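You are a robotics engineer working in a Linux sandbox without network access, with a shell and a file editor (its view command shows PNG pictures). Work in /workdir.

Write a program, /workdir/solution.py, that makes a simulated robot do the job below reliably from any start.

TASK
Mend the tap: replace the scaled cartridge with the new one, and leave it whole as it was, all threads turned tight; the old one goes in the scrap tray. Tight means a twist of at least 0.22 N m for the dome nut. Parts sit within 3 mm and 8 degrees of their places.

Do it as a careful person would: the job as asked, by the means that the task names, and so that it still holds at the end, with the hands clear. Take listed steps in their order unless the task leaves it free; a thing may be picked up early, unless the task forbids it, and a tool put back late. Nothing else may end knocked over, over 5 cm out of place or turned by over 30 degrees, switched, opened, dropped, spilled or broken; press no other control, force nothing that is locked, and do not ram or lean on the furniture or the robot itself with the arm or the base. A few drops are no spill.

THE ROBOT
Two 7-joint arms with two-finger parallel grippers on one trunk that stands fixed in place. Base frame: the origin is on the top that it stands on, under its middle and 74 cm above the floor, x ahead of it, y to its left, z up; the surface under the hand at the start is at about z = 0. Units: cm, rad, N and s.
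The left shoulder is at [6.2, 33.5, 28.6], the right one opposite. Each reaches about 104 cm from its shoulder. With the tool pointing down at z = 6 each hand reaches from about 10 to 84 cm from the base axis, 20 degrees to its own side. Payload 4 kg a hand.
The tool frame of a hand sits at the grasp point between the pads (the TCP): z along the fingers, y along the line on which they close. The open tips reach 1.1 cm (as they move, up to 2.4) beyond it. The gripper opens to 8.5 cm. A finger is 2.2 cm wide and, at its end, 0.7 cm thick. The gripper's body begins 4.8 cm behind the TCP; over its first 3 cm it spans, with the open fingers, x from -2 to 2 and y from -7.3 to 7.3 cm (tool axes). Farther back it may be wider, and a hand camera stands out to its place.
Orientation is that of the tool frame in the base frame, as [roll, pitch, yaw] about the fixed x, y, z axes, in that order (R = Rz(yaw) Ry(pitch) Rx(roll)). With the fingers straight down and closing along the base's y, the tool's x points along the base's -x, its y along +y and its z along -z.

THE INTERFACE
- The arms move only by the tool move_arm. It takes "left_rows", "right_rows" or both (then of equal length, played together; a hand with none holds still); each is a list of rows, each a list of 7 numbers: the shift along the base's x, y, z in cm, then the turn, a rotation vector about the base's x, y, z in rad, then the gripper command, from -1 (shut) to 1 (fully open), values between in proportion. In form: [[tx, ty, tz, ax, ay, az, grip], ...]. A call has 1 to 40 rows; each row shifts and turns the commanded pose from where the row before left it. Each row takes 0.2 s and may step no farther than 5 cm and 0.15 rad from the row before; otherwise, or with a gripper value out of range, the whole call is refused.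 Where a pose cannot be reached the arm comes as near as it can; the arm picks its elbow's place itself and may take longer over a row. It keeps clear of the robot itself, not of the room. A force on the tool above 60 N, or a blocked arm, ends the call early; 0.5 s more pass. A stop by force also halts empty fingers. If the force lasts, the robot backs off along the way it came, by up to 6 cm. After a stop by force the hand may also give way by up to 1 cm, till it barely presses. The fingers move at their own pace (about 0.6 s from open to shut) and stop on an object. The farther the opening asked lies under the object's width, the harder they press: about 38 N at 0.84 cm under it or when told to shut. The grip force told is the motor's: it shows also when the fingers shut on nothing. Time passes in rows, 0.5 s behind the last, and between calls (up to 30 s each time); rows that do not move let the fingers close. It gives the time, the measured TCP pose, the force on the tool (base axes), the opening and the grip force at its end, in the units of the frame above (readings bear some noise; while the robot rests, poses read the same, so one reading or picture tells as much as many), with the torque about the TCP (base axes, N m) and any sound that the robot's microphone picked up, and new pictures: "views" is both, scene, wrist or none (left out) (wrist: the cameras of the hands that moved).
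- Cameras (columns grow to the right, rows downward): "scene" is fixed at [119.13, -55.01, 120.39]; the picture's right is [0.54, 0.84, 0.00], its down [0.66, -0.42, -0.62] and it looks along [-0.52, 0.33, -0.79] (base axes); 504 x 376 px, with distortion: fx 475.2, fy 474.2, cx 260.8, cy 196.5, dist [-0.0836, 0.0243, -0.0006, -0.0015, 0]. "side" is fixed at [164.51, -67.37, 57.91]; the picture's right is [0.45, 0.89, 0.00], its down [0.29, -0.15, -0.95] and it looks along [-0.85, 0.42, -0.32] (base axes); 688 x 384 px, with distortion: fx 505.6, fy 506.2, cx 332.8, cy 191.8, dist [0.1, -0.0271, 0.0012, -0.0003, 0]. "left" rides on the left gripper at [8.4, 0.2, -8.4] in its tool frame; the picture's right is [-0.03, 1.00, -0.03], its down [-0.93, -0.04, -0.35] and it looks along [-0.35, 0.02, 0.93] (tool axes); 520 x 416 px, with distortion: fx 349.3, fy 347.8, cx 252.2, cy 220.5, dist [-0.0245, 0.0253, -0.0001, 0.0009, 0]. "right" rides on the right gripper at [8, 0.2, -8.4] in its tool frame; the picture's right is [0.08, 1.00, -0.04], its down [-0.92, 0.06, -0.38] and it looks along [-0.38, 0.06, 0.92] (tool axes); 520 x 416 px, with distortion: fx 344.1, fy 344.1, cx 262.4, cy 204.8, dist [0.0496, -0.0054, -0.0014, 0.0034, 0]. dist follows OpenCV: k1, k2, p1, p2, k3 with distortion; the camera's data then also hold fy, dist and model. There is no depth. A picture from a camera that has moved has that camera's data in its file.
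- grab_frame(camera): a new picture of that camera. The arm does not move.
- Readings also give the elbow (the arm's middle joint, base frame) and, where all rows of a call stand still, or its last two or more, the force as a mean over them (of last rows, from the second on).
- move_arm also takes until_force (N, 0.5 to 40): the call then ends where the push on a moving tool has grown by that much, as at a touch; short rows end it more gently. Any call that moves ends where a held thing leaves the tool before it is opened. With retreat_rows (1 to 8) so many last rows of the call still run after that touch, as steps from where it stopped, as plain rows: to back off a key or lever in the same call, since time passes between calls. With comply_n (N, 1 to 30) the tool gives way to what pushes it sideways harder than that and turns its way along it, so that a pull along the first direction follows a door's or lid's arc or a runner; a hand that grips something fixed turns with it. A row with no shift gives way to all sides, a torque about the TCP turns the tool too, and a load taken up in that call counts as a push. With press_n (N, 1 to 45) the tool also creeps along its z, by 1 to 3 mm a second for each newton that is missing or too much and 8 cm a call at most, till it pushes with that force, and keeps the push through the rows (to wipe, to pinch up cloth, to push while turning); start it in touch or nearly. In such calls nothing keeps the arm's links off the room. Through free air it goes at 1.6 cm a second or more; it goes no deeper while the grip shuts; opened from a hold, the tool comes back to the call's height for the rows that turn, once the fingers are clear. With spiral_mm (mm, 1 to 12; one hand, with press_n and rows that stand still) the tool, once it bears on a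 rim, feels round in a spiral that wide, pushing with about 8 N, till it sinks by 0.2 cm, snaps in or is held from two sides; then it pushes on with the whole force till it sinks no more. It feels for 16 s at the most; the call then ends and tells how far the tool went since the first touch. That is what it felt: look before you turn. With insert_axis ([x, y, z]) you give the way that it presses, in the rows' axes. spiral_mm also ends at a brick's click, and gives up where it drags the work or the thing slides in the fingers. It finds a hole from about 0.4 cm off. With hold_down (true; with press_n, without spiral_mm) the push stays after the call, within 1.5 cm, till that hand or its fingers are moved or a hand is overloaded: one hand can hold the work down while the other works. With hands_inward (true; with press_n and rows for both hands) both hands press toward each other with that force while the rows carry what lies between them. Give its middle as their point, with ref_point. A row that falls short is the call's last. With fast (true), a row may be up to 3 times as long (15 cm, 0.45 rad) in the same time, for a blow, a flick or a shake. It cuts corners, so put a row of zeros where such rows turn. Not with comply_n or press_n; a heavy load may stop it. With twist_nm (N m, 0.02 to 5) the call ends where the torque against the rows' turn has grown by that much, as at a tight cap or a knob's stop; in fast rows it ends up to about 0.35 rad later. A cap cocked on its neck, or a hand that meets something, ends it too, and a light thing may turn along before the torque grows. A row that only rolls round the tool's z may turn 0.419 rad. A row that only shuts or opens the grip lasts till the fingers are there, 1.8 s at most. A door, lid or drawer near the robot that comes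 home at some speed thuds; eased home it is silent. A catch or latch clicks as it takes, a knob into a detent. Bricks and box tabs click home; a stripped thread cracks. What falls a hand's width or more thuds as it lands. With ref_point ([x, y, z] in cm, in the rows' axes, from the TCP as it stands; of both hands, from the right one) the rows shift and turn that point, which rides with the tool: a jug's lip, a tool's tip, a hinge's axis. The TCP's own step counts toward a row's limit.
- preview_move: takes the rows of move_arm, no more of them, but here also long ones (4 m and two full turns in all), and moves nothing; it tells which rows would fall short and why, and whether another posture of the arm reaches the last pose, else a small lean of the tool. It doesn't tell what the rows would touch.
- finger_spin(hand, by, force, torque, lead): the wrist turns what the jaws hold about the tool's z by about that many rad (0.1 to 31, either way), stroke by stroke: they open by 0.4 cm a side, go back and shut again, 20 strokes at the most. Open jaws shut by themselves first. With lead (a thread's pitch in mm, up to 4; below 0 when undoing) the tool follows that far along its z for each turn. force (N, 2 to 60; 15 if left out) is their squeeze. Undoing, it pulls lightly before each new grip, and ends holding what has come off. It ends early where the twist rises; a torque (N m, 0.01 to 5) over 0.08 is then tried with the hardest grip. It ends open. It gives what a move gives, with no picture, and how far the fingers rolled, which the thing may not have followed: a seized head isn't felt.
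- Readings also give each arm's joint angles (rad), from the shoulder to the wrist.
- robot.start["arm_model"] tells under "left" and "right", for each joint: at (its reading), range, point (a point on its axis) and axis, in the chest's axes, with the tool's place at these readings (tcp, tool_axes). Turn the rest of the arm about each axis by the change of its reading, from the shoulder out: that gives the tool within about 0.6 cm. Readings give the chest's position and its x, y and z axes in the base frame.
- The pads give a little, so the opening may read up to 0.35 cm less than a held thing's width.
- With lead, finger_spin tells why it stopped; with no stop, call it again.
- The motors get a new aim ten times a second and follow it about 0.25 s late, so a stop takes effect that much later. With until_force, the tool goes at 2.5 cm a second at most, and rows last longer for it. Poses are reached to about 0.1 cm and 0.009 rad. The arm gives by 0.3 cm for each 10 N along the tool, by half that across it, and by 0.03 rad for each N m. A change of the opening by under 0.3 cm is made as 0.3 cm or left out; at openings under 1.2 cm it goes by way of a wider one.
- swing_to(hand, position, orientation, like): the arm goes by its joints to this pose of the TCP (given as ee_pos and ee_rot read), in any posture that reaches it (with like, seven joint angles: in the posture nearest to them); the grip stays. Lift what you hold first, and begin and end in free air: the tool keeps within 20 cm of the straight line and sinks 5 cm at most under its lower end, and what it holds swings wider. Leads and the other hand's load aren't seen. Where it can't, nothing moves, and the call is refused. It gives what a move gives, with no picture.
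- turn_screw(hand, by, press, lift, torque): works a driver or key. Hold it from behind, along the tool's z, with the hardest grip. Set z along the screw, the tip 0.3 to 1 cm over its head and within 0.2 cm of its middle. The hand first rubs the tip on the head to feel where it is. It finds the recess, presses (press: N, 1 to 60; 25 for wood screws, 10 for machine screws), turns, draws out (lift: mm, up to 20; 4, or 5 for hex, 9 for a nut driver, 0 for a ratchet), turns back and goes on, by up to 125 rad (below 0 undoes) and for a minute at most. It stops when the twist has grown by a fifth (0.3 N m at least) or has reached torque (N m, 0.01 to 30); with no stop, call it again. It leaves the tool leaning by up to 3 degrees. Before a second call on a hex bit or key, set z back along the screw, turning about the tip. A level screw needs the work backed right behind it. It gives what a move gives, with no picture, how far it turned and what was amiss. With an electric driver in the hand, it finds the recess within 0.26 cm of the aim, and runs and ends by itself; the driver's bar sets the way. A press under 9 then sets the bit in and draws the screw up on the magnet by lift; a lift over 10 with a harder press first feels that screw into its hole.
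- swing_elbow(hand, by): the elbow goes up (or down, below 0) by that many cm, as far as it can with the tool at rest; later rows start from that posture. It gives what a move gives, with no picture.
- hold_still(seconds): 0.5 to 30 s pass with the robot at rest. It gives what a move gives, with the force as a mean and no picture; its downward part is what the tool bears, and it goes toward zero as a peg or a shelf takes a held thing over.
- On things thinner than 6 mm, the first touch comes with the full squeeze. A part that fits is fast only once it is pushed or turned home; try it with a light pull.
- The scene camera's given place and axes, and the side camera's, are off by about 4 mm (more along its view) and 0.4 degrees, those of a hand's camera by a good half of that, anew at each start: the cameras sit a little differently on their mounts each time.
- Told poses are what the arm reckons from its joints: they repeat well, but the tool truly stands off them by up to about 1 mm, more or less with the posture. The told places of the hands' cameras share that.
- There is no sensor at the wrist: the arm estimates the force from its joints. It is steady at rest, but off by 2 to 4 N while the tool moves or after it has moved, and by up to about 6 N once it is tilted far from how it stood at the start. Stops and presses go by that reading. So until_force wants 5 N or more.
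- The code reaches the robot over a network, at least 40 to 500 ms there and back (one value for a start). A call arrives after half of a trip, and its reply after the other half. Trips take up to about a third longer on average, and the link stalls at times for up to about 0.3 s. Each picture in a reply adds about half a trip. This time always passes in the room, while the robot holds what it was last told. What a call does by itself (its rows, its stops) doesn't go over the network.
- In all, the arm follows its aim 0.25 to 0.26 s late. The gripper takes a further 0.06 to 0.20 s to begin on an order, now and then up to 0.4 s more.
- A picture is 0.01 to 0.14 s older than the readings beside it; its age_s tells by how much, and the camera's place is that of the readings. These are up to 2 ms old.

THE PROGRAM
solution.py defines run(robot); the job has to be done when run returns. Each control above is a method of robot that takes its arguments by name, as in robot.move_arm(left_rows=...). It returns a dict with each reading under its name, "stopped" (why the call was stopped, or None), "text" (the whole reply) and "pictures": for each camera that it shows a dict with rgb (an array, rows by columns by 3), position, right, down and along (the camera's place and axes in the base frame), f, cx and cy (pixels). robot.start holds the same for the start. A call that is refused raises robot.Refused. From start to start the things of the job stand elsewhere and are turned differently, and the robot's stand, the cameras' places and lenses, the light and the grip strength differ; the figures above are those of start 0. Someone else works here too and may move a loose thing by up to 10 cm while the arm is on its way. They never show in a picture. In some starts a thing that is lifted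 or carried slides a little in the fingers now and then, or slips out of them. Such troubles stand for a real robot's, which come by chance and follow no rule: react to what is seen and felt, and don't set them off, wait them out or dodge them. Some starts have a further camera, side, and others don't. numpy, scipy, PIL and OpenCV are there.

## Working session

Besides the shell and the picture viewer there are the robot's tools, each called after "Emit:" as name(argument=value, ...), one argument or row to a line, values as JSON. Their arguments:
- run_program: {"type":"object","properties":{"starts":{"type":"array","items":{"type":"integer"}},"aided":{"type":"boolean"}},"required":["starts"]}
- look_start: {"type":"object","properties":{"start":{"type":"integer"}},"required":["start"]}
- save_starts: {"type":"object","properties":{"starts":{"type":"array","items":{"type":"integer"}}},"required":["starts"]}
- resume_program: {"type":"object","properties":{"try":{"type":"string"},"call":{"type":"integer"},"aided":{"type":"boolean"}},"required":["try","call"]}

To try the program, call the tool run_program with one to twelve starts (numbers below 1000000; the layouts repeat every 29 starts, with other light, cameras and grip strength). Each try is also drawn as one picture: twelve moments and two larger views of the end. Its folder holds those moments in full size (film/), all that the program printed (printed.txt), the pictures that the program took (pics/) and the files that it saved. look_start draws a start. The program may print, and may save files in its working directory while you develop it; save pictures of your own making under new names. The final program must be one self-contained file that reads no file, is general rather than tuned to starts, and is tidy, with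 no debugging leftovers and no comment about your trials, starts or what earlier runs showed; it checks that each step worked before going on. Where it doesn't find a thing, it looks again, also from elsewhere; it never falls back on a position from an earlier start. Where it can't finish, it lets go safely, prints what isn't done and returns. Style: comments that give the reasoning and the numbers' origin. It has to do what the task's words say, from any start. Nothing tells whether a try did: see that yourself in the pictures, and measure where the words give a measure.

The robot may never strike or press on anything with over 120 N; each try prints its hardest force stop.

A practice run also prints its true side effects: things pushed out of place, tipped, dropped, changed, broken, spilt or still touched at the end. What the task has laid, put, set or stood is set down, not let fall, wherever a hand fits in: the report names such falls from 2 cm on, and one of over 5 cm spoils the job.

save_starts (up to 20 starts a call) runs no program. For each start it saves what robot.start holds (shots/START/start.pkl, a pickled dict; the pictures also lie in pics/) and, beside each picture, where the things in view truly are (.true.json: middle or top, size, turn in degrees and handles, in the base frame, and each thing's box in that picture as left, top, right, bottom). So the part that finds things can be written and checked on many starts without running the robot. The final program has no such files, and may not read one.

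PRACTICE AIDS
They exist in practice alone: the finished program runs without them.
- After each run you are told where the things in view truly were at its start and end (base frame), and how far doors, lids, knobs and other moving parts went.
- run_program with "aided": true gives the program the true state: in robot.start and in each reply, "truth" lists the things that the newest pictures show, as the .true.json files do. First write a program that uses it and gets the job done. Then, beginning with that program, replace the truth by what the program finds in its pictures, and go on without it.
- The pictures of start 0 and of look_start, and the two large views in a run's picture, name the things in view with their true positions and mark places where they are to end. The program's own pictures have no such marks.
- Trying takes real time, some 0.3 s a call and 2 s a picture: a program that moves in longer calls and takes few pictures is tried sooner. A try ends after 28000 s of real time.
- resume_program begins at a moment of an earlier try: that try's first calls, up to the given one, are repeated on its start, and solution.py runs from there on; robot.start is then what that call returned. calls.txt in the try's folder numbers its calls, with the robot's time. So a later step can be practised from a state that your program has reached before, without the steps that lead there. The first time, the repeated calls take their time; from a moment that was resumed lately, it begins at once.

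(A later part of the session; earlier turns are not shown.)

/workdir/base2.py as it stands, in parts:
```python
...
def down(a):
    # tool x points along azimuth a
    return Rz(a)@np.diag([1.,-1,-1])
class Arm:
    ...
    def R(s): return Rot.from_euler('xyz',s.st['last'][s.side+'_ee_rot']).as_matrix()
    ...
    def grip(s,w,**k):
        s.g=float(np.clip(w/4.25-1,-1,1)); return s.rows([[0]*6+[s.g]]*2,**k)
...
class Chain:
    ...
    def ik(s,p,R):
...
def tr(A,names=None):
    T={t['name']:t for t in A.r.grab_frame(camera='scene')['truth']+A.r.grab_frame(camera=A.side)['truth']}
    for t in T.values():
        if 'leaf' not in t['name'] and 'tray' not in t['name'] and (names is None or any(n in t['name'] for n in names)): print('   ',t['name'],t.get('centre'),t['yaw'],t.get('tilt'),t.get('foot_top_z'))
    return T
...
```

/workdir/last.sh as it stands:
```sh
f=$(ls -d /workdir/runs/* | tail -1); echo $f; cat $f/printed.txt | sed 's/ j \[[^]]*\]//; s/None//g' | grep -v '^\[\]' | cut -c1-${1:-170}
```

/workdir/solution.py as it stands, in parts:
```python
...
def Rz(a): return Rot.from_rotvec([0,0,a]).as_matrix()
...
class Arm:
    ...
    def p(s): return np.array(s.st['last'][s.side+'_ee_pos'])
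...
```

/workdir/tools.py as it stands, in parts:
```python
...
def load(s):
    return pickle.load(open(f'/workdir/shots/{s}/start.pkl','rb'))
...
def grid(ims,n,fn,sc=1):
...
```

Emit:
run_program(
  starts=[29],
  aided=true,
)

```text
start 29: the program ran to its end; ended at 212 s after 110 calls; force stops 0; side effects: mixer body is still touched; mixer scaled is still touched; picture: runs/009_start29/film.png
truly, at the start (base frame, cm): mixer tap body middle [59.0, -16.0, 5.4], turned 19.0 degrees; new cartridge middle [39.5, -16.4, 3.2], turned -15.0 degrees; dome nut middle [57.3, -16.6, 11.0], turned -52.0 degrees; tap lever middle [59.9, -15.7, 14.0], turned 19.0 degrees; scrap tray top [81.8, -3.4, 0.4], turned 16.0 degrees; mixer tap leaflet middle [45.0, 24.6, 13.3], turned 5.0 degrees
truly, at the end (base frame, cm): mixer tap body middle [60.0, -16.1, 5.4], turned 21.0 degrees; new cartridge middle [39.5, -16.4, 3.2], turned -15.0 degrees; dome nut middle [58.3, -16.8, 11.3], turned -106.0 degrees; tap lever middle [40.6, -25.1, 1.2], turned 19.0 degrees; scaled cartridge middle [58.3, -16.7, 11.6], turned 18.0 degrees; scrap tray top [81.8, -3.4, 0.4], turned 16.0 degrees; scrap tray middle [81.8, -3.4, 1.1], turned 16.0 degrees; mixer tap leaflet middle [45.0, 24.6, 13.3], turned 5.0 degrees
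2 H [0.0, 5.3, 33.5] 5.3 
 turned [57.66, -16.93, 12.74] F [4.9, -13.5, 4.2] T -0.14 w 4.88 H [-0.4, 5.5, 33.8] 5.3 
 pulled [57.66, -16.93, 12.74] F [6.5, -12.2, -0.8] T -0.13 w 4.88 H [-0.5, 5.5, 33.9] 5.3 
    dome nut [58.2, -16.9, 11.3] -84.0 0 [9.9, 12.7]
 shut [58.22, -16.18, 12.49] F [21.5, -3.8, -1.2] T 0.08 w 4.88 H [-2.7, 6.7, 34.8] 5.28 
 turned [57.23, -17.04, 12.48] F [2.1, -17.6, 5.1] T -0.07 w 4.85 H [-3.0, 6.7, 34.5] 5.28 
 pulled [57.23, -17.03, 12.49] F [4.8, -17.3, -0.1] T -0.06 w 4.85 H [-3.1, 6.8, 34.6] 5.28 
    dome nut [58.0, -16.9, 11.3] -59.0 0 [9.9, 12.7]
 shut [58.33, -15.54, 12.42] F [23.4, -2.7, -0.9] T 0.31 w 4.75 H [-4.7, 7.1, 35.4] 5.28 
 turned [56.67, -16.86, 12.46] F [-15.7, -25.4, 13.4] T -0.57 w 4.69 H [0.0, 7.4, 35.9] 5.27 
 pulled [56.67, -16.86, 12.46] F [-12.7, -24.4, 9.5] T -0.46 w 4.69 H [0.5, 6.8, 35.2] 5.27 
    dome nut [58.3, -16.7, 11.3] -28.0 0 [10.0, 12.7]
park [33.12, -9.99, 1.89] F [-0.1, -1.1, -0.7] T -0.07 w 6.04 H [-0.2, 9.0, 36.4] 5.27 stopped in row 14 (right hand): the force on the tool change
cart [57.56, -16.8, 15.16] F [-0.4, -3.7, 19.8] T -0.08 w 0.82 H [-0.3, 8.8, 35.8] 5.28 
cart [57.57, -16.79, 15.16] F [0.0, -3.8, 15.2] T -0.07 w 0.82 H [-0.1, 8.7, 36.0] 5.28 
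cart [57.57, -16.8, 15.16] F [2.9, -1.9, 9.8] T -0.11 w 0.82 H [-0.3, 8.9, 36.1] 5.28 
cart [57.57, -16.79, 15.16] F [4.5, -1.3, 5.2] T -0.08 w 0.82 H [-0.1, 8.9, 36.1] 5.28 
cart [57.55, -16.8, 15.17] F [4.9, -2.1, 0.7] T -0.07 w 0.82 H [0.0, 8.9, 36.1] 5.28 
cart [57.55, -16.8, 15.17] F [6.7, -1.5, -4.3] T -0.07 w 0.82 H [-0.2, 9.0, 36.3] 5.28 
cart [57.57, -16.82, 15.22] F [7.7, -1.0, -8.0] T -0.11 w 0.82 H [-0.4, 9.2, 36.4] 5.28 
cart [57.54, -16.82, 15.54] F [6.4, -1.2, -7.1] T -0.17 w 0.82 H [0.0, 9.0, 36.2] 5.28 
cart [57.53, -16.84, 15.57] F [8.3, -0.7, -12.3] T -0.11 w 0.82 H [-0.3, 9.1, 36.4] 5.28 
cart [57.53, -16.86, 15.58] F [10.2, -0.3, -17.0] T -0.06 w 0.82 H [-0.6, 9.2, 36.4] 5.28 
cart [57.53, -16.86, 15.6] F [11.6, 0.3, -20.4] T -0.06 w 0.82 H [-0.1, 9.2, 36.4] 5.28 
cart [57.53, -16.87, 15.6] F [13.6, 1.1, -25.6] T -0.06 w 0.82 H [-0.3, 9.2, 36.6] 5.28 
cart [57.53, -16.91, 15.62] F [14.5, 0.7, -29.3] T -0.12 w 0.82 H [-0.4, 9.1, 37.1] 5.28 
    mixer tap body [60.0, -16.1, 5.4] 21.0 0 [0.0, 10.7]
    new cartridge [39.5, -16.4, 3.2] -15.0 0 [0.0, 6.3]
    dome nut [58.3, -16.8, 11.3] -106.0 0 [9.9, 12.7]
    tap lever [40.6, -25.1, 1.2] 19.0 0 [0.0, 2.3]
    scaled cartridge [58.3, -16.7, 11.6] 18.0 0 [8.4, 14.8]
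```

```bash
cd /workdir; sh last.sh 200 | sed -n '9,27p;33,42p'; tail -1 runs/009*/calls.txt
```

```text
23.9 [53.95, -12.3, 6.04] [-3.136, 0.909, 2.252] F [0.7, 2.1, -0.9] T [-0.16, 0.13, -0.4] w 0.0 48.7  
25.7 [53.92, -12.39, 5.31] [-3.135, 0.937, 2.253] F [-10.9, 13.0, 29.5] T [-0.25, -0.06, -0.09] w 0.0 56.6  
lever [57.27, -16.56, 15.24] F [2.1, 0.6, -7.0] T -0.24 w 3.63 H [-12.4, 14.5, 33.9] 5.31 
lever [57.27, -16.56, 15.24] F [3.4, 1.1, -12.7] T -0.25 w 3.63 H [-12.5, 14.6, 34.0] 5.31 
lever [57.27, -16.56, 15.24] F [5.1, 1.7, -17.6] T -0.23 w 3.63 H [-12.4, 14.6, 34.1] 5.31 
lever [57.31, -16.57, 16.54] F [-0.9, 1.2, 0.7] T 0.13 w 3.63 H [-12.3, 14.4, 33.7] 5.31 
lever [57.26, -16.65, 16.71] F [-1.2, 0.9, -2.6] T 0.18 w 3.63 H [-12.3, 14.3, 33.8] 5.31 
lever [57.26, -16.63, 16.95] F [-1.5, 1.2, -2.5] T 0.04 w 3.63 H [-12.3, 14.4, 33.7] 5.31 
lever [57.24, -16.63, 17.28] F [-1.5, 0.1, -2.1] T 0.09 w 3.63 H [-12.3, 14.3, 33.7] 5.31 
lever [57.26, -16.63, 17.56] F [-1.2, 0.5, -2.0] T -0.13 w 3.63 H [-12.3, 14.2, 33.7] 5.31 
    mixer tap body [59.0, -16.0, 5.4] 19.0 0 [0.0, 10.7]
park [37.98, -26.01, 2.45] F [-1.1, -0.7, -0.4] T 0.12 w 3.63 H [-12.1, 14.1, 33.6] 5.31 stopped in row 11 (right hand): the force on the tool change
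 shut [57.25, -16.5, 11.98] F [-3.3, -0.4, 1.1] T 0.03 w 4.92 H [-11.9, 14.3, 33.8] 5.31 
 turned [57.2, -16.57, 12.05] F [-3.9, 2.3, 2.4] T 0.08 w 4.92 H [-12.2, 14.4, 33.9] 5.31 
 shut [57.28, -16.45, 11.97] F [-3.9, 0.4, 3.6] T -0.01 w 4.85 H [-11.3, 13.5, 32.8] 5.31 
 turned [57.13, -16.58, 12.07] F [-5.5, 0.6, 1.7] T 0.09 w 4.85 H [-11.5, 13.6, 33.2] 5.31 
 shut [57.3, -16.37, 11.98] F [-3.3, 2.9, 1.7] T -0.15 w 4.92 H [-11.5, 13.6, 33.1] 5.31 
 turned [57.07, -16.62, 12.03] F [-10.8, -1.5, 3.8] T -0.11 w 4.92 H [-11.2, 13.4, 33.0] 5.31 
 shut [57.73, -16.47, 12.16] F [-5.7, 1.5, 1.1] T -0.02 w 4.88 H [-8.4, 8.9, 34.2] 5.3 
 shut [58.77, -15.6, 12.52] F [8.3, -1.1, 1.0] T 0.18 w 4.88 H [1.0, 6.4, 34.5] 5.28 
 turned [57.1, -17.0, 12.54] F [-23.4, -22.1, 12.0] T -0.39 w 4.85 H [1.7, 6.0, 33.7] 5.28 
 pulled [57.1, -17.0, 12.55] F [-23.5, -21.8, 7.6] T -0.37 w 4.85 H [1.5, 6.1, 33.7] 5.28 
    dome nut [58.4, -16.9, 11.3] -118.0 0 [9.9, 12.7]
 shut [58.33, -16.37, 12.69] F [18.3, -4.2, -0.6] T 0.13 w 4.92 H [0.0, 5.3, 33.5] 5.3 
 turned [57.66, -16.93, 12.74] F [4.9, -13.5, 4.2] T -0.14 w 4.88 H [-0.4, 5.5, 33.8] 5.3 
 pulled [57.66, -16.93, 12.74] F [6.5, -12.2, -0.8] T -0.13 w 4.88 H [-0.5, 5.5, 33.9] 5.3 
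    dome nut [58.2, -16.9, 11.3] -84.0 0 [9.9, 12.7]
 shut [58.22, -16.18, 12.49] F [21.5, -3.8, -1.2] T 0.08 w 4.88 H [-2.7, 6.7, 34.8] 5.28 
 turned [57.23, -17.04, 12.48] F [2.1, -17.6, 5.1] T -0.07 w 4.85 H [-3.0, 6.7, 34.5] 5.28 
110 211.8 s grab_frame
```

```bash
cd /workdir; sh last.sh 200 | sed -n '28,32p'; sed -n 24,36p runs/009*/calls.txt | tr '\n' ';'; ls runs/009*/film; python3 -c "
from tools import *
fs=sorted(glob.glob('runs/009*/film/*'))[3:9]
grid([cv2.resize(cv2.imread(f)[60:300,150:390,::-1],None,fx=2,fy=2,interpolation=cv2.INTER_CUBIC) for f in fs],3,'v/a.png')"
```

```text
 turned [57.21, -16.9, 12.23] F [-14.8, -5.6, 8.3] T 0.06 w 4.88 H [-7.7, 8.4, 34.1] 5.29 
 shut [57.82, -16.2, 12.13] F [-5.0, 0.2, 1.3] T 0.02 w 4.92 H [-7.6, 8.4, 34.3] 5.29 
 turned [57.11, -16.98, 12.22] F [-19.2, -9.6, 7.9] T -0.2 w 4.92 H [-4.4, 9.0, 33.8] 5.29 
 shut [58.17, -15.84, 12.16] F [0.7, -0.1, 1.1] T 0.16 w 4.92 H [-4.3, 8.9, 33.9] 5.29 
 turned [57.25, -16.99, 12.21] F [-24.0, -16.8, 10.1] T -0.25 w 4.92 H [1.8, 5.8, 33.4] 5.28 
24 49.4 s move_arm;25 51.4 s move_arm;26 53.2 s move_arm;27 55.0 s move_arm;28 59.2 s move_arm;29 60.2 s move_arm;30 61.6 s move_arm;31 65.3 s move_arm;32 67.1 s move_arm;33 70.8 s move_arm;34 72.2 s move_arm;35 75.8 s move_arm;36 77.5 s move_arm;00_0s.png
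01_26s.png
02_41s.png
03_59s.png
04_76s.png
05_92s.png
06_102s.png
07_125s.png
08_143s.png
09_167s.png
10_191s.png
11_212s.png
```

View /workdir/v/a.png

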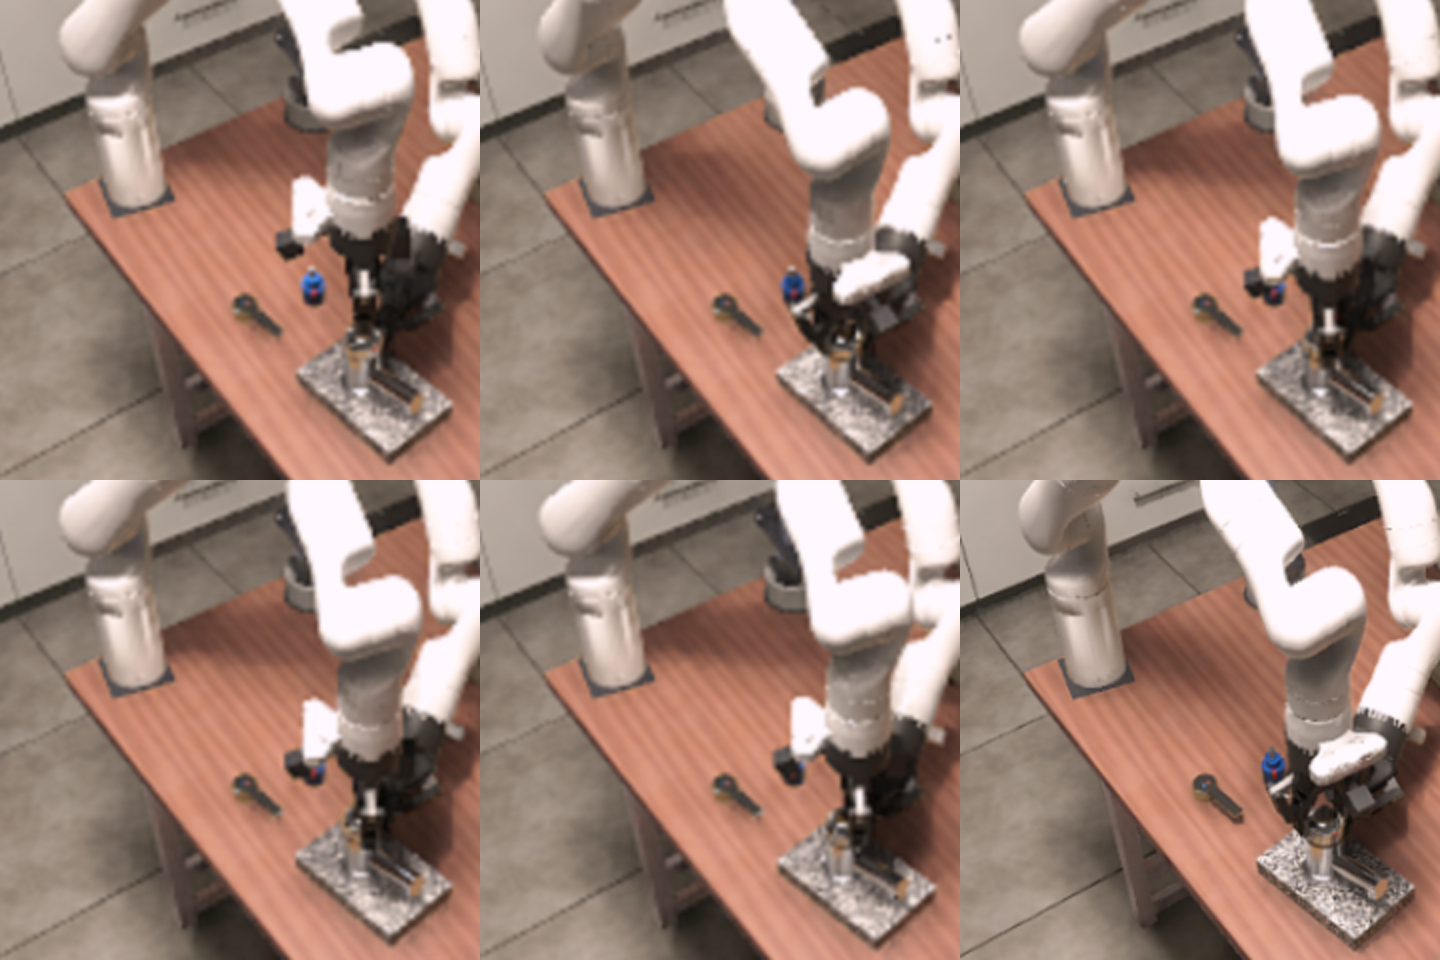

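```bash
cd /workdir
python3 - <<'E'
s=open('/workdir/base2.py').read()
s+='''
class Arm2(Arm):
    def __init__(s,*a):
        super().__init__(*a); s.cp,s.cR=s.p,s.R; s.quiet=True
    def show(s,n=None):
        if n is None: return
        r=s.st['last']; h=s.side
        print(n,r[h+'_ee_pos'],'err',np.round(s.p-s.cp,2),np.round(Rot.from_matrix(s.R@s.cR.T).as_rotvec(),3),'F',r[h+'_force'],'T',r[h+'_wrist_torque'][2],'w',r[h+'_grip_width'],
              [l[:200] for l in r['text'].split('\\n') if not l.startswith(('left_','right_','chest','time_s')) and 'joints allow' not in l and 'as much as was asked; the' not in l] or '')
    def rows(s,rows,**k):
        r=super().rows(rows,**k)
        for w in rows: s.cp=s.cp+w[:3]; s.cR=Rot.from_rotvec(w[3:6]).as_matrix()@s.cR
        if r['stopped'] or 'press_n' in k: s.cp,s.cR=s.p,s.R
        return r
    def go(s,p=None,R=None,step=4,turn=.14,still=0,**k):
        d=np.zeros(3) if p is None else np.array(p)-s.cp
        w=np.zeros(3) if R is None else Rot.from_matrix(R@s.cR.T).as_rotvec()
        n=min(40-still,int(max(1,np.ceil(np.linalg.norm(d)/step),np.ceil(np.linalg.norm(w)/turn))))
        D=np.diff(np.round(np.outer(np.arange(n+1)/n,d),2),axis=0)
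        return s.rows([[*e,*(w/n),s.g] for e in D]+[[0]*6+[s.g]]*still,**k)
    def swing(s,p,R):
        b=Chain(s.model,s.side).ik(np.array(p,float),R)
        s.st['last']=s.r.swing_to(hand=s.side,position=[float(v) for v in p],orientation=Rot.from_matrix(R).as_euler('xyz').tolist(),like=b[1].tolist()); s.cp,s.cR=np.array(p,float),R
Arm2.model=%r
''' % {k:__import__('pickle').load(open('/workdir/shots/29/start.pkl','rb'))[k] for k in ['arm_model','chest position']}
open('/workdir/base3.py','w').write(s)
E
cat base3.py > solution.py; cat >> solution.py <<'E'
def run(robot):
    st={'last':robot.start}; A=Arm2(robot,'right',st)
    x,y=57.3,-16.6; yaw=np.radians(19); R=down(yaw); az=yaw+np.radians(110)
    print(robot.preview_move(right_rows=[[0,0,1,0,0,0,1]])['text'])
    A.swing([x,y,18],down(az+np.pi-np.pi/3)); A.show('swung')
    A.go([x,y,12])
    for i in range(10):
        A.grip(0); A.show(' shut')
        A.go(A.cp+[0,0,.05],down(az+np.pi+np.pi/3)); A.show(' turned')
        if i>5:
            A.go(A.cp+[0,0,.6],still=2); A.show(' pulled')
            if tr(A,['nut'])['dome nut']['centre'][2]>11.55: break
            A.go(A.cp-[0,0,.6])
        A.grip(6); A.go(None,down(az+np.pi-np.pi/3),turn=.4)
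    A.go([x,y,18]); A.go([x,y,18],R); A.show('up')
    s=np.array([33,-10,0.])
    A.go(s+[0,0,18],R); A.go(s+[0,0,4],R); A.show('low'); A.go(s+[0,0,1],R,step=.2,until_force=6); A.show('park'); A.grip(7)
    A.go(s+[0,0,20],R); A.show('up'); A.go([x,y,19],R); A.swing([x,y,19],R); A.grip(3.5); A.go([x,y,13.9],R); A.grip(0); A.show('cart')
    for i in range(10):
        A.go(A.cp+[0,0,.4],still=2); A.show('cart')
    tr(A,['scal','body'])
E
```

```text
(no output)
```

Emit:
resume_program(
  try="009_start29",
  call=28,
  aided=true,
)

```text
start 29: the program ran to its end; ended at 156 s after 56 calls; force stops 0; side effects: mixer body is still touched; mixer scaled is still touched; picture: runs/010_start29/film.png
truly, at the start (base frame, cm): mixer tap body middle [59.0, -16.0, 5.4], turned 19.0 degrees; new cartridge middle [39.5, -16.4, 3.2], turned -15.0 degrees; dome nut middle [57.3, -16.6, 11.0], turned -52.0 degrees; tap lever middle [59.9, -15.7, 14.0], turned 19.0 degrees; scrap tray top [81.8, -3.4, 0.4], turned 16.0 degrees; mixer tap leaflet middle [45.0, 24.6, 13.3], turned 5.0 degrees
truly, at the end (base frame, cm): mixer tap body middle [59.3, -16.3, 5.4], turned 19.0 degrees; new cartridge middle [39.5, -16.4, 3.2], turned -15.0 degrees; dome nut middle [33.1, -10.0, 1.4], turned 78.0 degrees; tap lever middle [40.6, -25.1, 1.2], turned 19.0 degrees; scaled cartridge middle [57.5, -16.6, 15.1], turned 19.0 degrees; scrap tray top [81.8, -3.4, 0.4], turned 16.0 degrees; scrap tray middle [81.8, -3.4, 1.1], turned 16.0 degrees; mixer tap leaflet middle [45.0, 24.6, 13.3], turned 5.0 degrees
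002] F [-4.1, -0.2, 0.9] T 0.2 w 4.85 
 turned [57.3, -16.55, 12.34] err [0.   0.05 0.09] [0.002 0.    0.004] F [0.9, -0.4, 1.3] T -0.05 w 4.85 
 shut [57.26, -16.54, 12.29] err [-0.04  0.06  0.04] [-0.    -0.001  0.002] F [-2.0, 1.0, 0.4] T 0.09 w 4.92 
 turned [57.18, -16.62, 12.35] err [-0.12 -0.02  0.05] [ 0.006  0.001 -0.005] F [-2.2, -0.1, 0.6] T -0.11 w 4.92 
 shut [57.23, -16.61, 12.36] err [-0.07 -0.01  0.06] [ 0.002 -0.003 -0.002] F [-0.6, -1.0, 1.6] T -0.09 w 4.92 
 turned [57.27, -16.54, 12.42] err [-0.03  0.06  0.07] [-0.     0.004  0.002] F [0.1, -0.3, 0.5] T -0.01 w 4.92 
 pulled [57.24, -16.57, 12.92] err [-0.06  0.03 -0.03] [-0.002  0.002 -0.002] F [-0.1, -0.1, -2.1] T 0.07 w 4.92 
    dome nut [57.2, -16.6, 11.9] 68.0 0 [10.5, 13.3]
up [57.27, -16.62, 17.99] err [-0.03 -0.02 -0.01] [-0.004  0.001 -0.001] F [1.0, 0.4, -1.5] T 0.03 w 4.92 
low [33.02, -10.04, 3.98] err [ 0.02 -0.04 -0.02] [-0.     0.003  0.   ] F [-1.5, -0.2, -2.4] T 0.01 w 4.92 
park [33.04, -9.98, 2.43] err [0. 0. 0.] [0. 0. 0.] F [-0.5, 0.9, -1.2] T 0.0 w 4.92 
up [32.84, -10.03, 19.98] err [-0.16 -0.03 -0.02] [0.002 0.001 0.   ] F [-0.9, 0.1, -0.5] T 0.02 w 7.0 
cart [57.23, -16.63, 13.95] err [-0.07 -0.03  0.05] [-0.    -0.    -0.002] F [1.4, -1.2, -0.1] T 0.05 w 2.24 
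cart [57.2, -16.63, 14.08] err [-0.1  -0.03 -0.22] [-0.002  0.001 -0.002] F [1.4, -1.2, -5.1] T 0.06 w 2.24 
cart [57.28, -16.63, 14.54] err [-0.02 -0.03 -0.16] [-0.003 -0.001 -0.002] F [0.8, -2.8, -3.7] T -0.06 w 2.24 
cart [57.28, -16.67, 14.97] err [-0.02 -0.07 -0.13] [-0.003 -0.001 -0.002] F [0.5, -2.3, -5.1] T -0.03 w 2.24 
cart [57.37, -16.67, 15.48] err [ 0.07 -0.07 -0.02] [-0.005 -0.002 -0.002] F [0.5, -3.8, -2.6] T -0.07 w 2.24 
cart [57.35, -16.71, 15.72] err [ 0.05 -0.11 -0.18] [-0.008 -0.003 -0.002] F [1.4, -4.3, -3.7] T 0.1 w 2.24 
cart [57.35, -16.73, 15.74] err [ 0.05 -0.13 -0.56] [-0.007 -0.005 -0.002] F [3.6, -3.1, -11.7] T 0.06 w 2.24 
cart [57.33, -16.76, 16.09] err [ 0.03 -0.16 -0.61] [-0.008 -0.003 -0.002] F [3.8, -2.4, -12.2] T 0.01 w 2.24 
cart [57.28, -16.61, 17.13] err [-0.02 -0.01  0.03] [-0.    -0.    -0.002] F [-0.4, -0.1, -0.3] T -0.02 w 2.24 
cart [57.31, -16.63, 17.53] err [ 0.01 -0.03  0.03] [-0.    -0.    -0.002] F [-0.1, 0.4, -0.7] T -0.2 w 2.24 
cart [57.27, -16.62, 17.92] err [-0.03 -0.02  0.02] [-0.    -0.    -0.002] F [-0.5, -0.1, -1.7] T 0.0 w 2.24 
    mixer tap body [59.3, -16.3, 5.4] 19.0 0 [0.0, 10.7]
    scaled cartridge [57.5, -16.6, 15.1] 19.0 0 [11.9, 18.3]
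```

```bash
cd /workdir; sh last.sh 250 | head -12; tail -1 runs/010*/calls.txt
```

```text
/workdir/runs/010_start29
every row is in reach
swung [57.27, -16.6, 18.04] err [-0.03  0.    0.04] [ 0.003  0.003 -0.002] F [1.7, -1.6, -0.9] T -0.05 w 6.01 
 shut [57.24, -16.59, 12.01] err [-0.06  0.01  0.01] [ 0.003  0.003 -0.002] F [-3.9, 0.5, -0.8] T 0.04 w 4.92 
 turned [57.27, -16.57, 12.08] err [-0.03  0.03  0.03] [-0.002 -0.    -0.002] F [0.4, 0.1, -0.8] T -0.01 w 4.92 
 shut [57.22, -16.56, 12.06] err [-0.08  0.04  0.01] [ 0.001  0.001 -0.002] F [-2.5, 0.0, -1.0] T -0.02 w 4.85 
 turned [57.22, -16.55, 12.11] err [-0.08  0.05  0.01] [-0.001  0.002 -0.   ] F [-3.4, 0.7, -0.6] T -0.13 w 4.85 
 shut [57.23, -16.5, 12.16] err [-0.07  0.1   0.06] [ 0.002 -0.    -0.002] F [-1.8, -0.6, 0.7] T 0.01 w 4.92 
 turned [57.2, -16.58, 12.19] err [-0.1   0.02  0.04] [ 0.003  0.003 -0.002] F [-3.6, 1.0, 2.0] T 0.02 w 4.92 
 shut [57.23, -16.57, 12.16] err [-0.07  0.03  0.01] [ 0.003 -0.001 -0.004] F [-2.8, 0.9, 1.0] T 0.04 w 4.92 
 turned [57.25, -16.57, 12.25] err [-0.05  0.03  0.05] [ 0.001  0.004 -0.001] F [-3.8, 0.9, 1.6] T -0.15 w 4.92 
 shut [57.21, -16.64, 12.26] err [-0.09 -0.04  0.06] [0.    0.001 0.002] F [-4.1, -0.2, 0.9] T 0.2 w 4.85 
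84 155.8 s grab_frame
```

```bash
cd /workdir; cat base3.py > solution.py; cat >> solution.py <<'E'
def run(robot):
    st={'last':robot.start}; A=Arm2(robot,'right',st); A.g=-1
    x,y=57.3,-16.6; yaw=np.radians(19); R=down(yaw); az=yaw+np.radians(110)
    for dx,dy,da in [(0,0,0),(0,.15,0),(.25,0,0),(0,-.35,0),(0,0,4),(0,0,-8),(0,0,12),(0,0,0)]:
        A.swing([x+dx,y+dy,18],down(yaw+np.radians(da)))
        A.go([x+dx,y+dy,13.4],step=.2,until_force=20); A.show(f'ins {dx} {dy} {da}')
        A.rows([[0]*6+[-1]]*6,press_n=30); A.show('   press'); tr(A,['scal'])
        A.go(A.cp+[0,0,4.5],step=.3)
    A.swing([x,y,18],R); A.go([x,y,13.4],step=.2,until_force=20); A.grip(6.5); A.go([x,y,20])
    s=np.array([33.1,-10,0.]); A.go(s+[0,0,20]); A.swing(s+[0,0,10],R); A.go(s+[0,0,2.4]); A.grip(0); A.go(s+[0,0,19]); A.go([x,y,19]); A.swing([x,y,18],down(az+np.pi+np.pi/3))
    A.go([x,y,12],step=.2,until_force=6); A.show('nut on'); tr(A,['nut'])
    for i in range(14):
        A.grip(0)
        r=A.go(None,down(az+np.pi-np.pi/3),press_n=8,twist_nm=.4); A.show('turn'); tr(A,['nut'])
        if r['stopped']: break
        A.grip(6); A.go([x,y,A.p[2]],down(az+np.pi+np.pi/3))
    for i in range(8):
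        A.go(None,Rz(-.02)@A.cR,still=2); A.show('more')
    tr(A,['nut','body'])
    A.grip(6.5); A.show('open'); A.go([x,y,20])
E
```

```text
(no output)
```

Emit:
resume_program(
  try="010_start29",
  call=84,
  aided=true,
)

```text
start 29: the program ran to its end; ended at 327 s after 102 calls; force stops 0; side effects: mixer body is still touched; picture: runs/011_start29/film.png
truly, at the start (base frame, cm): mixer tap body middle [59.0, -16.0, 5.4], turned 19.0 degrees; new cartridge middle [39.5, -16.4, 3.2], turned -15.0 degrees; dome nut middle [57.3, -16.6, 11.0], turned -52.0 degrees; tap lever middle [59.9, -15.7, 14.0], turned 19.0 degrees; scrap tray top [81.8, -3.4, 0.4], turned 16.0 degrees; mixer tap leaflet middle [45.0, 24.6, 13.3], turned 5.0 degrees
truly, at the end (base frame, cm): 
 [57.7, -16.5, 13.9] 23.0 1 [10.7, 17.1]
ins 0 0 -8 [57.37, -16.59, 16.72] err [0. 0. 0.] [0. 0. 0.] F [1.0, -0.2, -0.2] T 0.15 w 2.24 
   press [57.42, -16.58, 16.71] err [0. 0. 0.] [0. 0. 0.] F [-6.6, -2.9, 29.4] T 0.13 w 2.24 
    scaled cartridge [57.7, -16.5, 13.9] 11.0 1 [10.7, 17.1]
ins 0 0 12 [57.41, -16.55, 16.73] err [0. 0. 0.] [0. 0. 0.] F [-1.0, -0.4, 2.5] T 0.06 w 2.24 
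   press [57.41, -16.55, 16.72] err [0. 0. 0.] [0. 0. 0.] F [-7.3, -2.5, 29.6] T 0.05 w 2.24 
    scaled cartridge [57.6, -16.5, 13.9] 31.0 0 [10.7, 17.1]
ins 0 0 0 [57.34, -16.55, 16.7] err [0. 0. 0.] [0. 0. 0.] F [1.2, 0.0, 0.7] T 0.16 w 2.24 
   press [57.43, -16.53, 16.71] err [0. 0. 0.] [0. 0. 0.] F [-6.6, -2.5, 30.8] T 0.11 w 2.24 
    scaled cartridge [57.7, -16.5, 13.9] 19.0 0 [10.7, 17.1]
nut on [57.3, -16.54, 16.37] err [0. 0. 0.] [0. 0. 0.] F [0.8, -1.0, -0.7] T 0.04 w 4.92 
    dome nut [57.4, -16.6, 15.3] 68.0 1 [13.9, 16.8]
turn [57.49, -16.51, 16.04] err [0. 0. 0.] [0. 0. 0.] F [2.1, 0.1, 7.1] T 0.12 w 4.92 
    dome nut [57.6, -16.4, 15.0] -51.0 9 [13.1, 16.9]
turn [57.15, -16.31, 15.75] err [0. 0. 0.] [0. 0. 0.] F [0.1, 3.3, 7.8] T 0.17 w 0.0 
turn [58.1, -16.61, 16.03] err [0. 0. 0.] [0. 0. 0.] F [2.8, 2.1, 5.5] T 0.21 w 0.0 
turn [57.13, -16.49, 15.8] err [0. 0. 0.] [0. 0. 0.] F [-1.3, 3.8, 7.0] T 0.18 w 0.0 
turn [57.12, -16.85, 17.19] err [0. 0. 0.] [0. 0. 0.] F [0.4, -0.3, -0.8] T 0.14 w 0.0 ['stopped in row 10 (right hand): the held thing left the tool; the commanded pose is now the measured one']
more [57.19, -16.89, 17.16] err [ 0.07 -0.04 -0.03] [ 0.001 -0.001  0.002] F [0.8, 0.4, -1.0] T 0.16 w 0.0 
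more [57.18, -16.89, 17.2] err [ 0.06 -0.04  0.01] [ 0.    -0.002  0.005] F [1.0, 0.6, -0.9] T 0.11 w 0.0 
more [57.17, -16.89, 17.19] err [ 0.05 -0.04  0.  ] [ 0.001 -0.004 -0.002] F [1.1, 0.2, -1.4] T 0.04 w 0.0 
more [57.17, -16.89, 17.13] err [ 0.05 -0.04 -0.06] [-0.001 -0.005  0.001] F [1.0, -0.1, -1.3] T 0.09 w 0.0 
more [57.14, -16.89, 17.14] err [ 0.02 -0.04 -0.05] [ 0.003 -0.001  0.   ] F [0.9, -0.6, -0.5] T 0.16 w 0.0 
more [57.14, -16.9, 17.2] err [ 0.02 -0.05  0.01] [ 0.003 -0.001  0.003] F [0.8, -0.1, -0.1] T 0.19 w 0.0 
more [57.14, -16.88, 17.17] err [ 0.02 -0.03 -0.02] [ 0.003 -0.003  0.   ] F [0.3, -0.7, -0.8] T 0.23 w 0.0 
more [57.11, -16.88, 17.1] err [-0.01 -0.03 -0.09] [ 0.003 -0.003  0.002] F [0.6, -0.6, -0.9] T 0.07 w 0.0 
open [57.19, -16.87, 17.16] err [ 0.07 -0.02 -0.03] [ 0.005 -0.002  0.002] F [0.9, -0.6, -1.5] T -0.11 w 6.53
```

```bash
cd /workdir; sh last.sh 250 | sed 's/err \[0. 0. 0.\] \[0. 0. 0.\]//' | head -42; tail -1 runs/011*/calls.txt
```

```text
/workdir/runs/011_start29
ins 0 0 0 [57.33, -16.66, 16.74]  F [0.8, 0.8, -2.4] T 0.02 w 2.24 
   press [57.43, -16.62, 16.73]  F [-7.4, -3.2, 30.4] T -0.02 w 2.24 
    scaled cartridge [57.7, -16.5, 13.9] 19.0 0 [10.7, 17.1]
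ins 0 0.15 0 [57.36, -16.4, 16.71]  F [-0.2, -0.1, 0.3] T 0.12 w 2.24 
   press [57.43, -16.39, 16.72]  F [-8.5, -2.5, 30.8] T 0.13 w 2.24 
    scaled cartridge [57.7, -16.3, 13.9] 19.0 0 [10.7, 17.1]
ins 0.25 0 0 [57.63, -16.57, 16.72]  F [-0.2, -0.2, 0.5] T 0.08 w 2.24 
   press [57.65, -16.57, 16.7]  F [-7.9, -2.7, 29.5] T -0.03 w 2.24 
    scaled cartridge [57.9, -16.5, 13.9] 19.0 0 [10.7, 17.1]
ins 0 -0.35 0 [57.38, -16.88, 16.72]  F [0.8, 0.5, 1.6] T 0.02 w 2.24 
   press [57.42, -16.94, 16.69]  F [-5.1, -2.1, 29.5] T 0.09 w 2.24 
    scaled cartridge [57.6, -16.9, 13.9] 20.0 1 [10.7, 17.1]
ins 0 0 4 [57.38, -16.6, 16.75]  F [-0.6, -1.9, -0.6] T 0.01 w 2.24 
   press [57.41, -16.59, 16.72]  F [-8.1, -5.0, 29.7] T -0.03 w 2.24 
    scaled cartridge [57.7, -16.5, 13.9] 23.0 1 [10.7, 17.1]
ins 0 0 -8 [57.37, -16.59, 16.72]  F [1.0, -0.2, -0.2] T 0.15 w 2.24 
   press [57.42, -16.58, 16.71]  F [-6.6, -2.9, 29.4] T 0.13 w 2.24 
    scaled cartridge [57.7, -16.5, 13.9] 11.0 1 [10.7, 17.1]
ins 0 0 12 [57.41, -16.55, 16.73]  F [-1.0, -0.4, 2.5] T 0.06 w 2.24 
   press [57.41, -16.55, 16.72]  F [-7.3, -2.5, 29.6] T 0.05 w 2.24 
    scaled cartridge [57.6, -16.5, 13.9] 31.0 0 [10.7, 17.1]
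ins 0 0 0 [57.34, -16.55, 16.7]  F [1.2, 0.0, 0.7] T 0.16 w 2.24 
   press [57.43, -16.53, 16.71]  F [-6.6, -2.5, 30.8] T 0.11 w 2.24 
    scaled cartridge [57.7, -16.5, 13.9] 19.0 0 [10.7, 17.1]
nut on [57.3, -16.54, 16.37]  F [0.8, -1.0, -0.7] T 0.04 w 4.92 
    dome nut [57.4, -16.6, 15.3] 68.0 1 [13.9, 16.8]
turn [57.49, -16.51, 16.04]  F [2.1, 0.1, 7.1] T 0.12 w 4.92 
    dome nut [57.6, -16.4, 15.0] -51.0 9 [13.1, 16.9]
turn [57.15, -16.31, 15.75]  F [0.1, 3.3, 7.8] T 0.17 w 0.0 
turn [58.1, -16.61, 16.03]  F [2.8, 2.1, 5.5] T 0.21 w 0.0 
turn [57.13, -16.49, 15.8]  F [-1.3, 3.8, 7.0] T 0.18 w 0.0 
turn [57.12, -16.85, 17.19]  F [0.4, -0.3, -0.8] T 0.14 w 0.0 ['stopped in row 10 (right hand): the held thing left the tool; the commanded pose is now the measured one']
more [57.19, -16.89, 17.16] err [ 0.07 -0.04 -0.03] [ 0.001 -0.001  0.002] F [0.8, 0.4, -1.0] T 0.16 w 0.0 
more [57.18, -16.89, 17.2] err [ 0.06 -0.04  0.01] [ 0.    -0.002  0.005] F [1.0, 0.6, -0.9] T 0.11 w 0.0 
more [57.17, -16.89, 17.19] err [ 0.05 -0.04  0.  ] [ 0.001 -0.004 -0.002] F [1.1, 0.2, -1.4] T 0.04 w 0.0 
more [57.17, -16.89, 17.13] err [ 0.05 -0.04 -0.06] [-0.001 -0.005  0.001] F [1.0, -0.1, -1.3] T 0.09 w 0.0 
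more [57.14, -16.89, 17.14] err [ 0.02 -0.04 -0.05] [ 0.003 -0.001  0.   ] F [0.9, -0.6, -0.5] T 0.16 w 0.0 
more [57.14, -16.9, 17.2] err [ 0.02 -0.05  0.01] [ 0.003 -0.001  0.003] F [0.8, -0.1, -0.1] T 0.19 w 0.0 
more [57.14, -16.88, 17.17] err [ 0.02 -0.03 -0.02] [ 0.003 -0.003  0.   ] F [0.3, -0.7, -0.8] T 0.23 w 0.0 
more [57.11, -16.88, 17.1] err [-0.01 -0.03 -0.09] [ 0.003 -0.003  0.002] F [0.6, -0.6, -0.9] T 0.07 w 0.0 
open [57.19, -16.87, 17.16] err [ 0.07 -0.02 -0.03] [ 0.005 -0.002  0.002] F [0.9, -0.6, -1.5] T -0.11 w 6.53 
186 327.0 s move_arm
```

```bash
cd /workdir; cat base3.py > solution.py; cat >> solution.py <<'E'
def run(robot):
    st={'last':robot.start}; A=Arm2(robot,'right',st); A.g=-1
    x,y=57.5,-16.88; yaw=np.radians(19); R=down(yaw); az=yaw+np.radians(110)
    for dx,dy,da in [(0,0,0),(0,.15,0),(-.25,0,0),(0,0,4),(0,0,-8),(0,0,0)]:
        A.swing([x+dx,y+dy,18],down(yaw+np.radians(da)))
        A.go([x+dx,y+dy,13.4],step=.2,until_force=6); A.show(f'ins {dx} {dy} {da}')
        A.rows([[0]*6+[-1]]*3,press_n=25,spiral_mm=4); A.show('   spiral'); tr(A,['scal','body'])
        if A.p[2]>14.1: A.rows([[0]*6+[-1]]*6,press_n=25); A.show('   press')
        A.go(A.cp+[0,0,5],step=.3)
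E
```

```text
(no output)
```

Emit:
resume_program(
  try="010_start29",
  call=84,
  aided=true,
)

```text
start 29: the program ran to its end; ended at 254 s after 38 calls; force stops 0; side effects: mixer body is still touched; mixer scaled is still touched; picture: runs/012_start29/film.png
truly, at the start (base frame, cm): mixer tap body middle [59.0, -16.0, 5.4], turned 19.0 degrees; new cartridge middle [39.5, -16.4, 3.2], turned -15.0 degrees; dome nut middle [57.3, -16.6, 11.0], turned -52.0 degrees; tap lever middle [59.9, -15.7, 14.0], turned 19.0 degrees; scrap tray top [81.8, -3.4, 0.4], turned 16.0 degrees; mixer tap leaflet middle [45.0, 24.6, 13.3], turned 5.0 degrees
truly, at the end (base frame, cm): mixer tap body middle [59.7, -16.7, 5.4], turned 19.0 degrees; new cartridge middle [39.5, -16.4, 3.2], turned -15.0 degrees; dome nut middle [33.1, -10.0, 1.4], turned 78.0 degrees; tap lever middle [40.6, -25.1, 1.2], turned 19.0 degrees; scaled cartridge middle [58.0, -17.3, 16.1], turned 19.0 degrees; scrap tray top [81.8, -3.4, 0.4], turned 16.0 degrees; scrap tray middle [81.8, -3.4, 1.1], turned 16.0 degrees; mixer tap leaflet middle [45.0, 24.6, 13.3], turned 5.0 degrees
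ght tool went since the first touch: [0.05, -0.36, -2.81]', 'stopped in row 3 (right hand): it sank and bears again, or is held from two sides; the commanded pose is now the measured one']
    mixer tap body [59.4, -16.5, 5.4] 19.0 0 [0.0, 10.7]
    scaled cartridge [57.8, -17.0, 11.1] 19.0 0 [7.9, 14.3]
ins -0.25 0 0 [57.28, -16.88, 16.72] err [0. 0. 0.] [0. 0. 0.] F [-0.5, -1.1, -2.1] T 0.01 w 2.24 
   spiral [57.69, -17.21, 13.91] err [0. 0. 0.] [0. 0. 0.] F [-1.0, -1.3, 1.7] T 0.05 w 2.24 ['the right tool went since the first touch: [0.39, -0.33, -2.81]', 'stopped in row 3 (right hand): it sank and bears again, or is held from two sides; the commanded pose is now the measured one']
    mixer tap body [59.6, -16.6, 5.4] 19.0 0 [0.0, 10.7]
    scaled cartridge [57.9, -17.2, 11.1] 19.0 0 [7.9, 14.3]
ins 0 0 4 [57.54, -16.88, 16.72] err [0. 0. 0.] [0. 0. 0.] F [0.1, 0.3, -1.1] T 0.01 w 2.24 
   spiral [57.62, -17.29, 14.6] err [0. 0. 0.] [0. 0. 0.] F [-0.2, -1.0, -1.3] T 0.1 w 2.24 ['the right tool went since the first touch: [0.03, -0.44, -2.14]', 'stopped in row 3 (right hand): it sank and bears again, or is held from two sides; the commanded pose is now the measured one']
    mixer tap body [59.6, -16.7, 5.4] 19.0 0 [0.0, 10.7]
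    scaled cartridge [57.9, -17.2, 11.8] 23.0 2 [8.5, 15.0]
   press [57.64, -17.3, 14.57] err [0. 0. 0.] [0. 0. 0.] F [-9.5, -4.0, 24.5] T 0.0 w 2.24 
ins 0 0 -8 [57.45, -16.89, 16.75] err [0. 0. 0.] [0. 0. 0.] F [1.0, -0.5, -0.8] T -0.05 w 2.24 
   spiral [57.59, -17.24, 14.52] err [0. 0. 0.] [0. 0. 0.] F [0.0, -0.3, 0.9] T -0.07 w 2.24 ['the right tool went since the first touch: [0.11, -0.36, -2.23]', 'stopped in row 3 (right hand): it sank and bears again, or is held from two sides; the commanded pose is now the measured one']
    mixer tap body [59.7, -16.7, 5.4] 19.0 0 [0.0, 10.7]
    scaled cartridge [57.9, -17.3, 11.7] 11.0 4 [8.4, 15.0]
   press [57.58, -17.24, 14.51] err [0. 0. 0.] [0. 0. 0.] F [-9.7, -2.4, 23.4] T -0.06 w 2.24 
ins 0 0 0 [57.46, -16.88, 16.74] err [0. 0. 0.] [0. 0. 0.] F [1.0, 0.1, 0.2] T -0.03 w 2.24 
   spiral [57.81, -17.35, 13.91] err [0. 0. 0.] [0. 0. 0.] F [0.9, 1.8, -1.8] T -0.03 w 2.24 ['the right tool went since the first touch: [0.3, -0.46, -2.83]', 'stopped in row 3 (right hand): it sank and bears again, or is held from two sides; the commanded pose is now the measured one']
    mixer tap body [59.7, -16.7, 5.4] 19.0 0 [0.0, 10.7]
    scaled cartridge [58.0, -17.3, 11.1] 19.0 0 [7.9, 14.3]
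```

```bash
cd /workdir; sh last.sh 350 | sed 's/err \[0. 0. 0.\] \[0. 0. 0.\]//' | head -16; tail -8 runs/012*/calls.txt
```

```text
/workdir/runs/012_start29
ins 0 0 0 [57.5, -16.89, 16.45]  F [0.3, 0.0, -1.4] T -0.12 w 2.24 
   spiral [57.43, -16.94, 13.95]  F [0.8, 0.4, -1.5] T 0.03 w 2.24 ['the right tool went since the first touch: [-0.1, -0.06, -2.47]', 'stopped in row 3 (right hand): it sank and bears again, or is held from two sides; the commanded pose is now the measured one']
    mixer tap body [59.3, -16.3, 5.4] 19.0 0 [0.0, 10.7]
    scaled cartridge [57.7, -16.9, 11.1] 19.0 0 [7.9, 14.3]
ins 0 0.15 0 [57.43, -16.73, 16.75]  F [0.2, -0.2, -0.6] T 0.12 w 2.24 
   spiral [57.55, -17.08, 13.94]  F [1.1, 0.6, -2.1] T -0.08 w 2.24 ['the right tool went since the first touch: [0.05, -0.36, -2.81]', 'stopped in row 3 (right hand): it sank and bears again, or is held from two sides; the commanded pose is now the measured one']
    mixer tap body [59.4, -16.5, 5.4] 19.0 0 [0.0, 10.7]
    scaled cartridge [57.8, -17.0, 11.1] 19.0 0 [7.9, 14.3]
ins -0.25 0 0 [57.28, -16.88, 16.72]  F [-0.5, -1.1, -2.1] T 0.01 w 2.24 
   spiral [57.69, -17.21, 13.91]  F [-1.0, -1.3, 1.7] T 0.05 w 2.24 ['the right tool went since the first touch: [0.39, -0.33, -2.81]', 'stopped in row 3 (right hand): it sank and bears again, or is held from two sides; the commanded pose is now the measured one']
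    mixer tap body [59.6, -16.6, 5.4] 19.0 0 [0.0, 10.7]
    scaled cartridge [57.9, -17.2, 11.1] 19.0 0 [7.9, 14.3]
ins 0 0 4 [57.54, -16.88, 16.72]  F [0.1, 0.3, -1.1] T 0.01 w 2.24 
   spiral [57.62, -17.29, 14.6]  F [-0.2, -1.0, -1.3] T 0.1 w 2.24 ['the right tool went since the first touch: [0.03, -0.44, -2.14]', 'stopped in row 3 (right hand): it sank and bears again, or is held from two sides; the commanded pose is now the measured one']
    mixer tap body [59.6, -16.7, 5.4] 19.0 0 [0.0, 10.7]
115 231.9 s move_arm
116 235.9 s move_arm
117 237.2 s swing_to
118 239.9 s move_arm
119 249.8 s move_arm
120 249.9 s grab_frame
121 250.1 s grab_frame
122 254.2 s move_arm
```

```bash
cd /workdir
cat base3.py > solution.py; cat >> solution.py <<'E'
def run(robot):
    st={'last':robot.start}; A=Arm2(robot,'right',st); A.g=-1; H=Arm2(robot,'left',st); H.g=-1
    yaw=np.radians(19); R=down(yaw); az=yaw+np.radians(110); x,y=57.82,-17.33
    for i in range(3):
        H.show('H'); f=np.array(st['last']['left_force']); f[2]=0
        H.go(H.cp+f/70,still=2,press_n=35,insert_axis=[0,0,-1],hold_down=True)
    H.show('H')
    A.grip(6.5); A.go([x,y,20])
    s=np.array([33.1,-10,0.]); A.go(s+[0,0,20]); A.swing(s+[0,0,10],R); A.go(s+[0,0,2.6]); A.grip(0); A.go(s+[0,0,19]); A.go([x,y,19]); A.swing([x,y,18],down(az+np.pi+np.pi/3))
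    A.go([x,y,12],step=.2,until_force=6); A.show('nut on'); tr(A,['nut'])
    if A.p[2]>13.5: return
    for i in range(12):
        A.grip(0)
        r=A.go(None,down(az+np.pi-np.pi/3),press_n=8,twist_nm=.4); A.show('turn'); tr(A,['nut'])
        if r['stopped']: break
        A.grip(6); A.go([x,y,A.p[2]],down(az+np.pi+np.pi/3)); A.show('back')
    for i in range(8):
        A.go(None,Rz(-.02)@A.cR,still=2); A.show('more')
    tr(A,['nut','body'])
    A.grip(6.5); A.show('open'); A.go([x,y,20])
E
```

```text
(no output)
```

Emit:
resume_program(
  try="012_start29",
  call=121,
  aided=true,
)

```text
start 29: the program ran to its end; ended at 276 s after 15 calls; force stops 0; side effects: mixer body is still touched; mixer nut is still touched; picture: runs/013_start29/film.png
truly, at the start (base frame, cm): mixer tap body middle [59.0, -16.0, 5.4], turned 19.0 degrees; new cartridge middle [39.5, -16.4, 3.2], turned -15.0 degrees; dome nut middle [57.3, -16.6, 11.0], turned -52.0 degrees; tap lever middle [59.9, -15.7, 14.0], turned 19.0 degrees; scrap tray top [81.8, -3.4, 0.4], turned 16.0 degrees; mixer tap leaflet middle [45.0, 24.6, 13.3], turned 5.0 degrees
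truly, at the end (base frame, cm): mixer tap body middle [59.7, -16.7, 5.4], turned 19.0 degrees; new cartridge middle [39.5, -16.4, 3.2], turned -15.0 degrees; dome nut middle [57.7, -17.3, 12.5], turned 69.0 degrees; tap lever middle [40.6, -25.1, 1.2], turned 19.0 degrees; scaled cartridge middle [58.1, -17.3, 11.1], turned 19.0 degrees; scrap tray top [81.8, -3.4, 0.4], turned 16.0 degrees; scrap tray middle [81.8, -3.4, 1.1], turned 16.0 degrees; mixer tap leaflet middle [45.0, 24.6, 13.3], turned 5.0 degrees
H [54.04, -12.13, 5.33] err [0. 0. 0.] [0. 0. 0.] F [-9.2, 16.4, 33.3] T -0.33 w 0.0 ['taken']
H [54.02, -12.12, 5.32] err [0. 0. 0.] [0. 0. 0.] F [-8.3, 13.3, 34.3] T -0.2 w 0.0 
H [54.02, -12.11, 5.31] err [0. 0. 0.] [0. 0. 0.] F [-7.1, 11.5, 34.6] T -0.16 w 0.0 
H [54.01, -12.1, 5.31] err [0. 0. 0.] [0. 0. 0.] F [-4.6, 8.8, 34.5] T -0.14 w 0.0 
nut on [57.83, -17.29, 13.68] err [0. 0. 0.] [0. 0. 0.] F [0.1, 0.4, -0.2] T 0.05 w 4.92 
    dome nut [57.7, -17.3, 12.5] 69.0 0 [11.1, 13.9]
```

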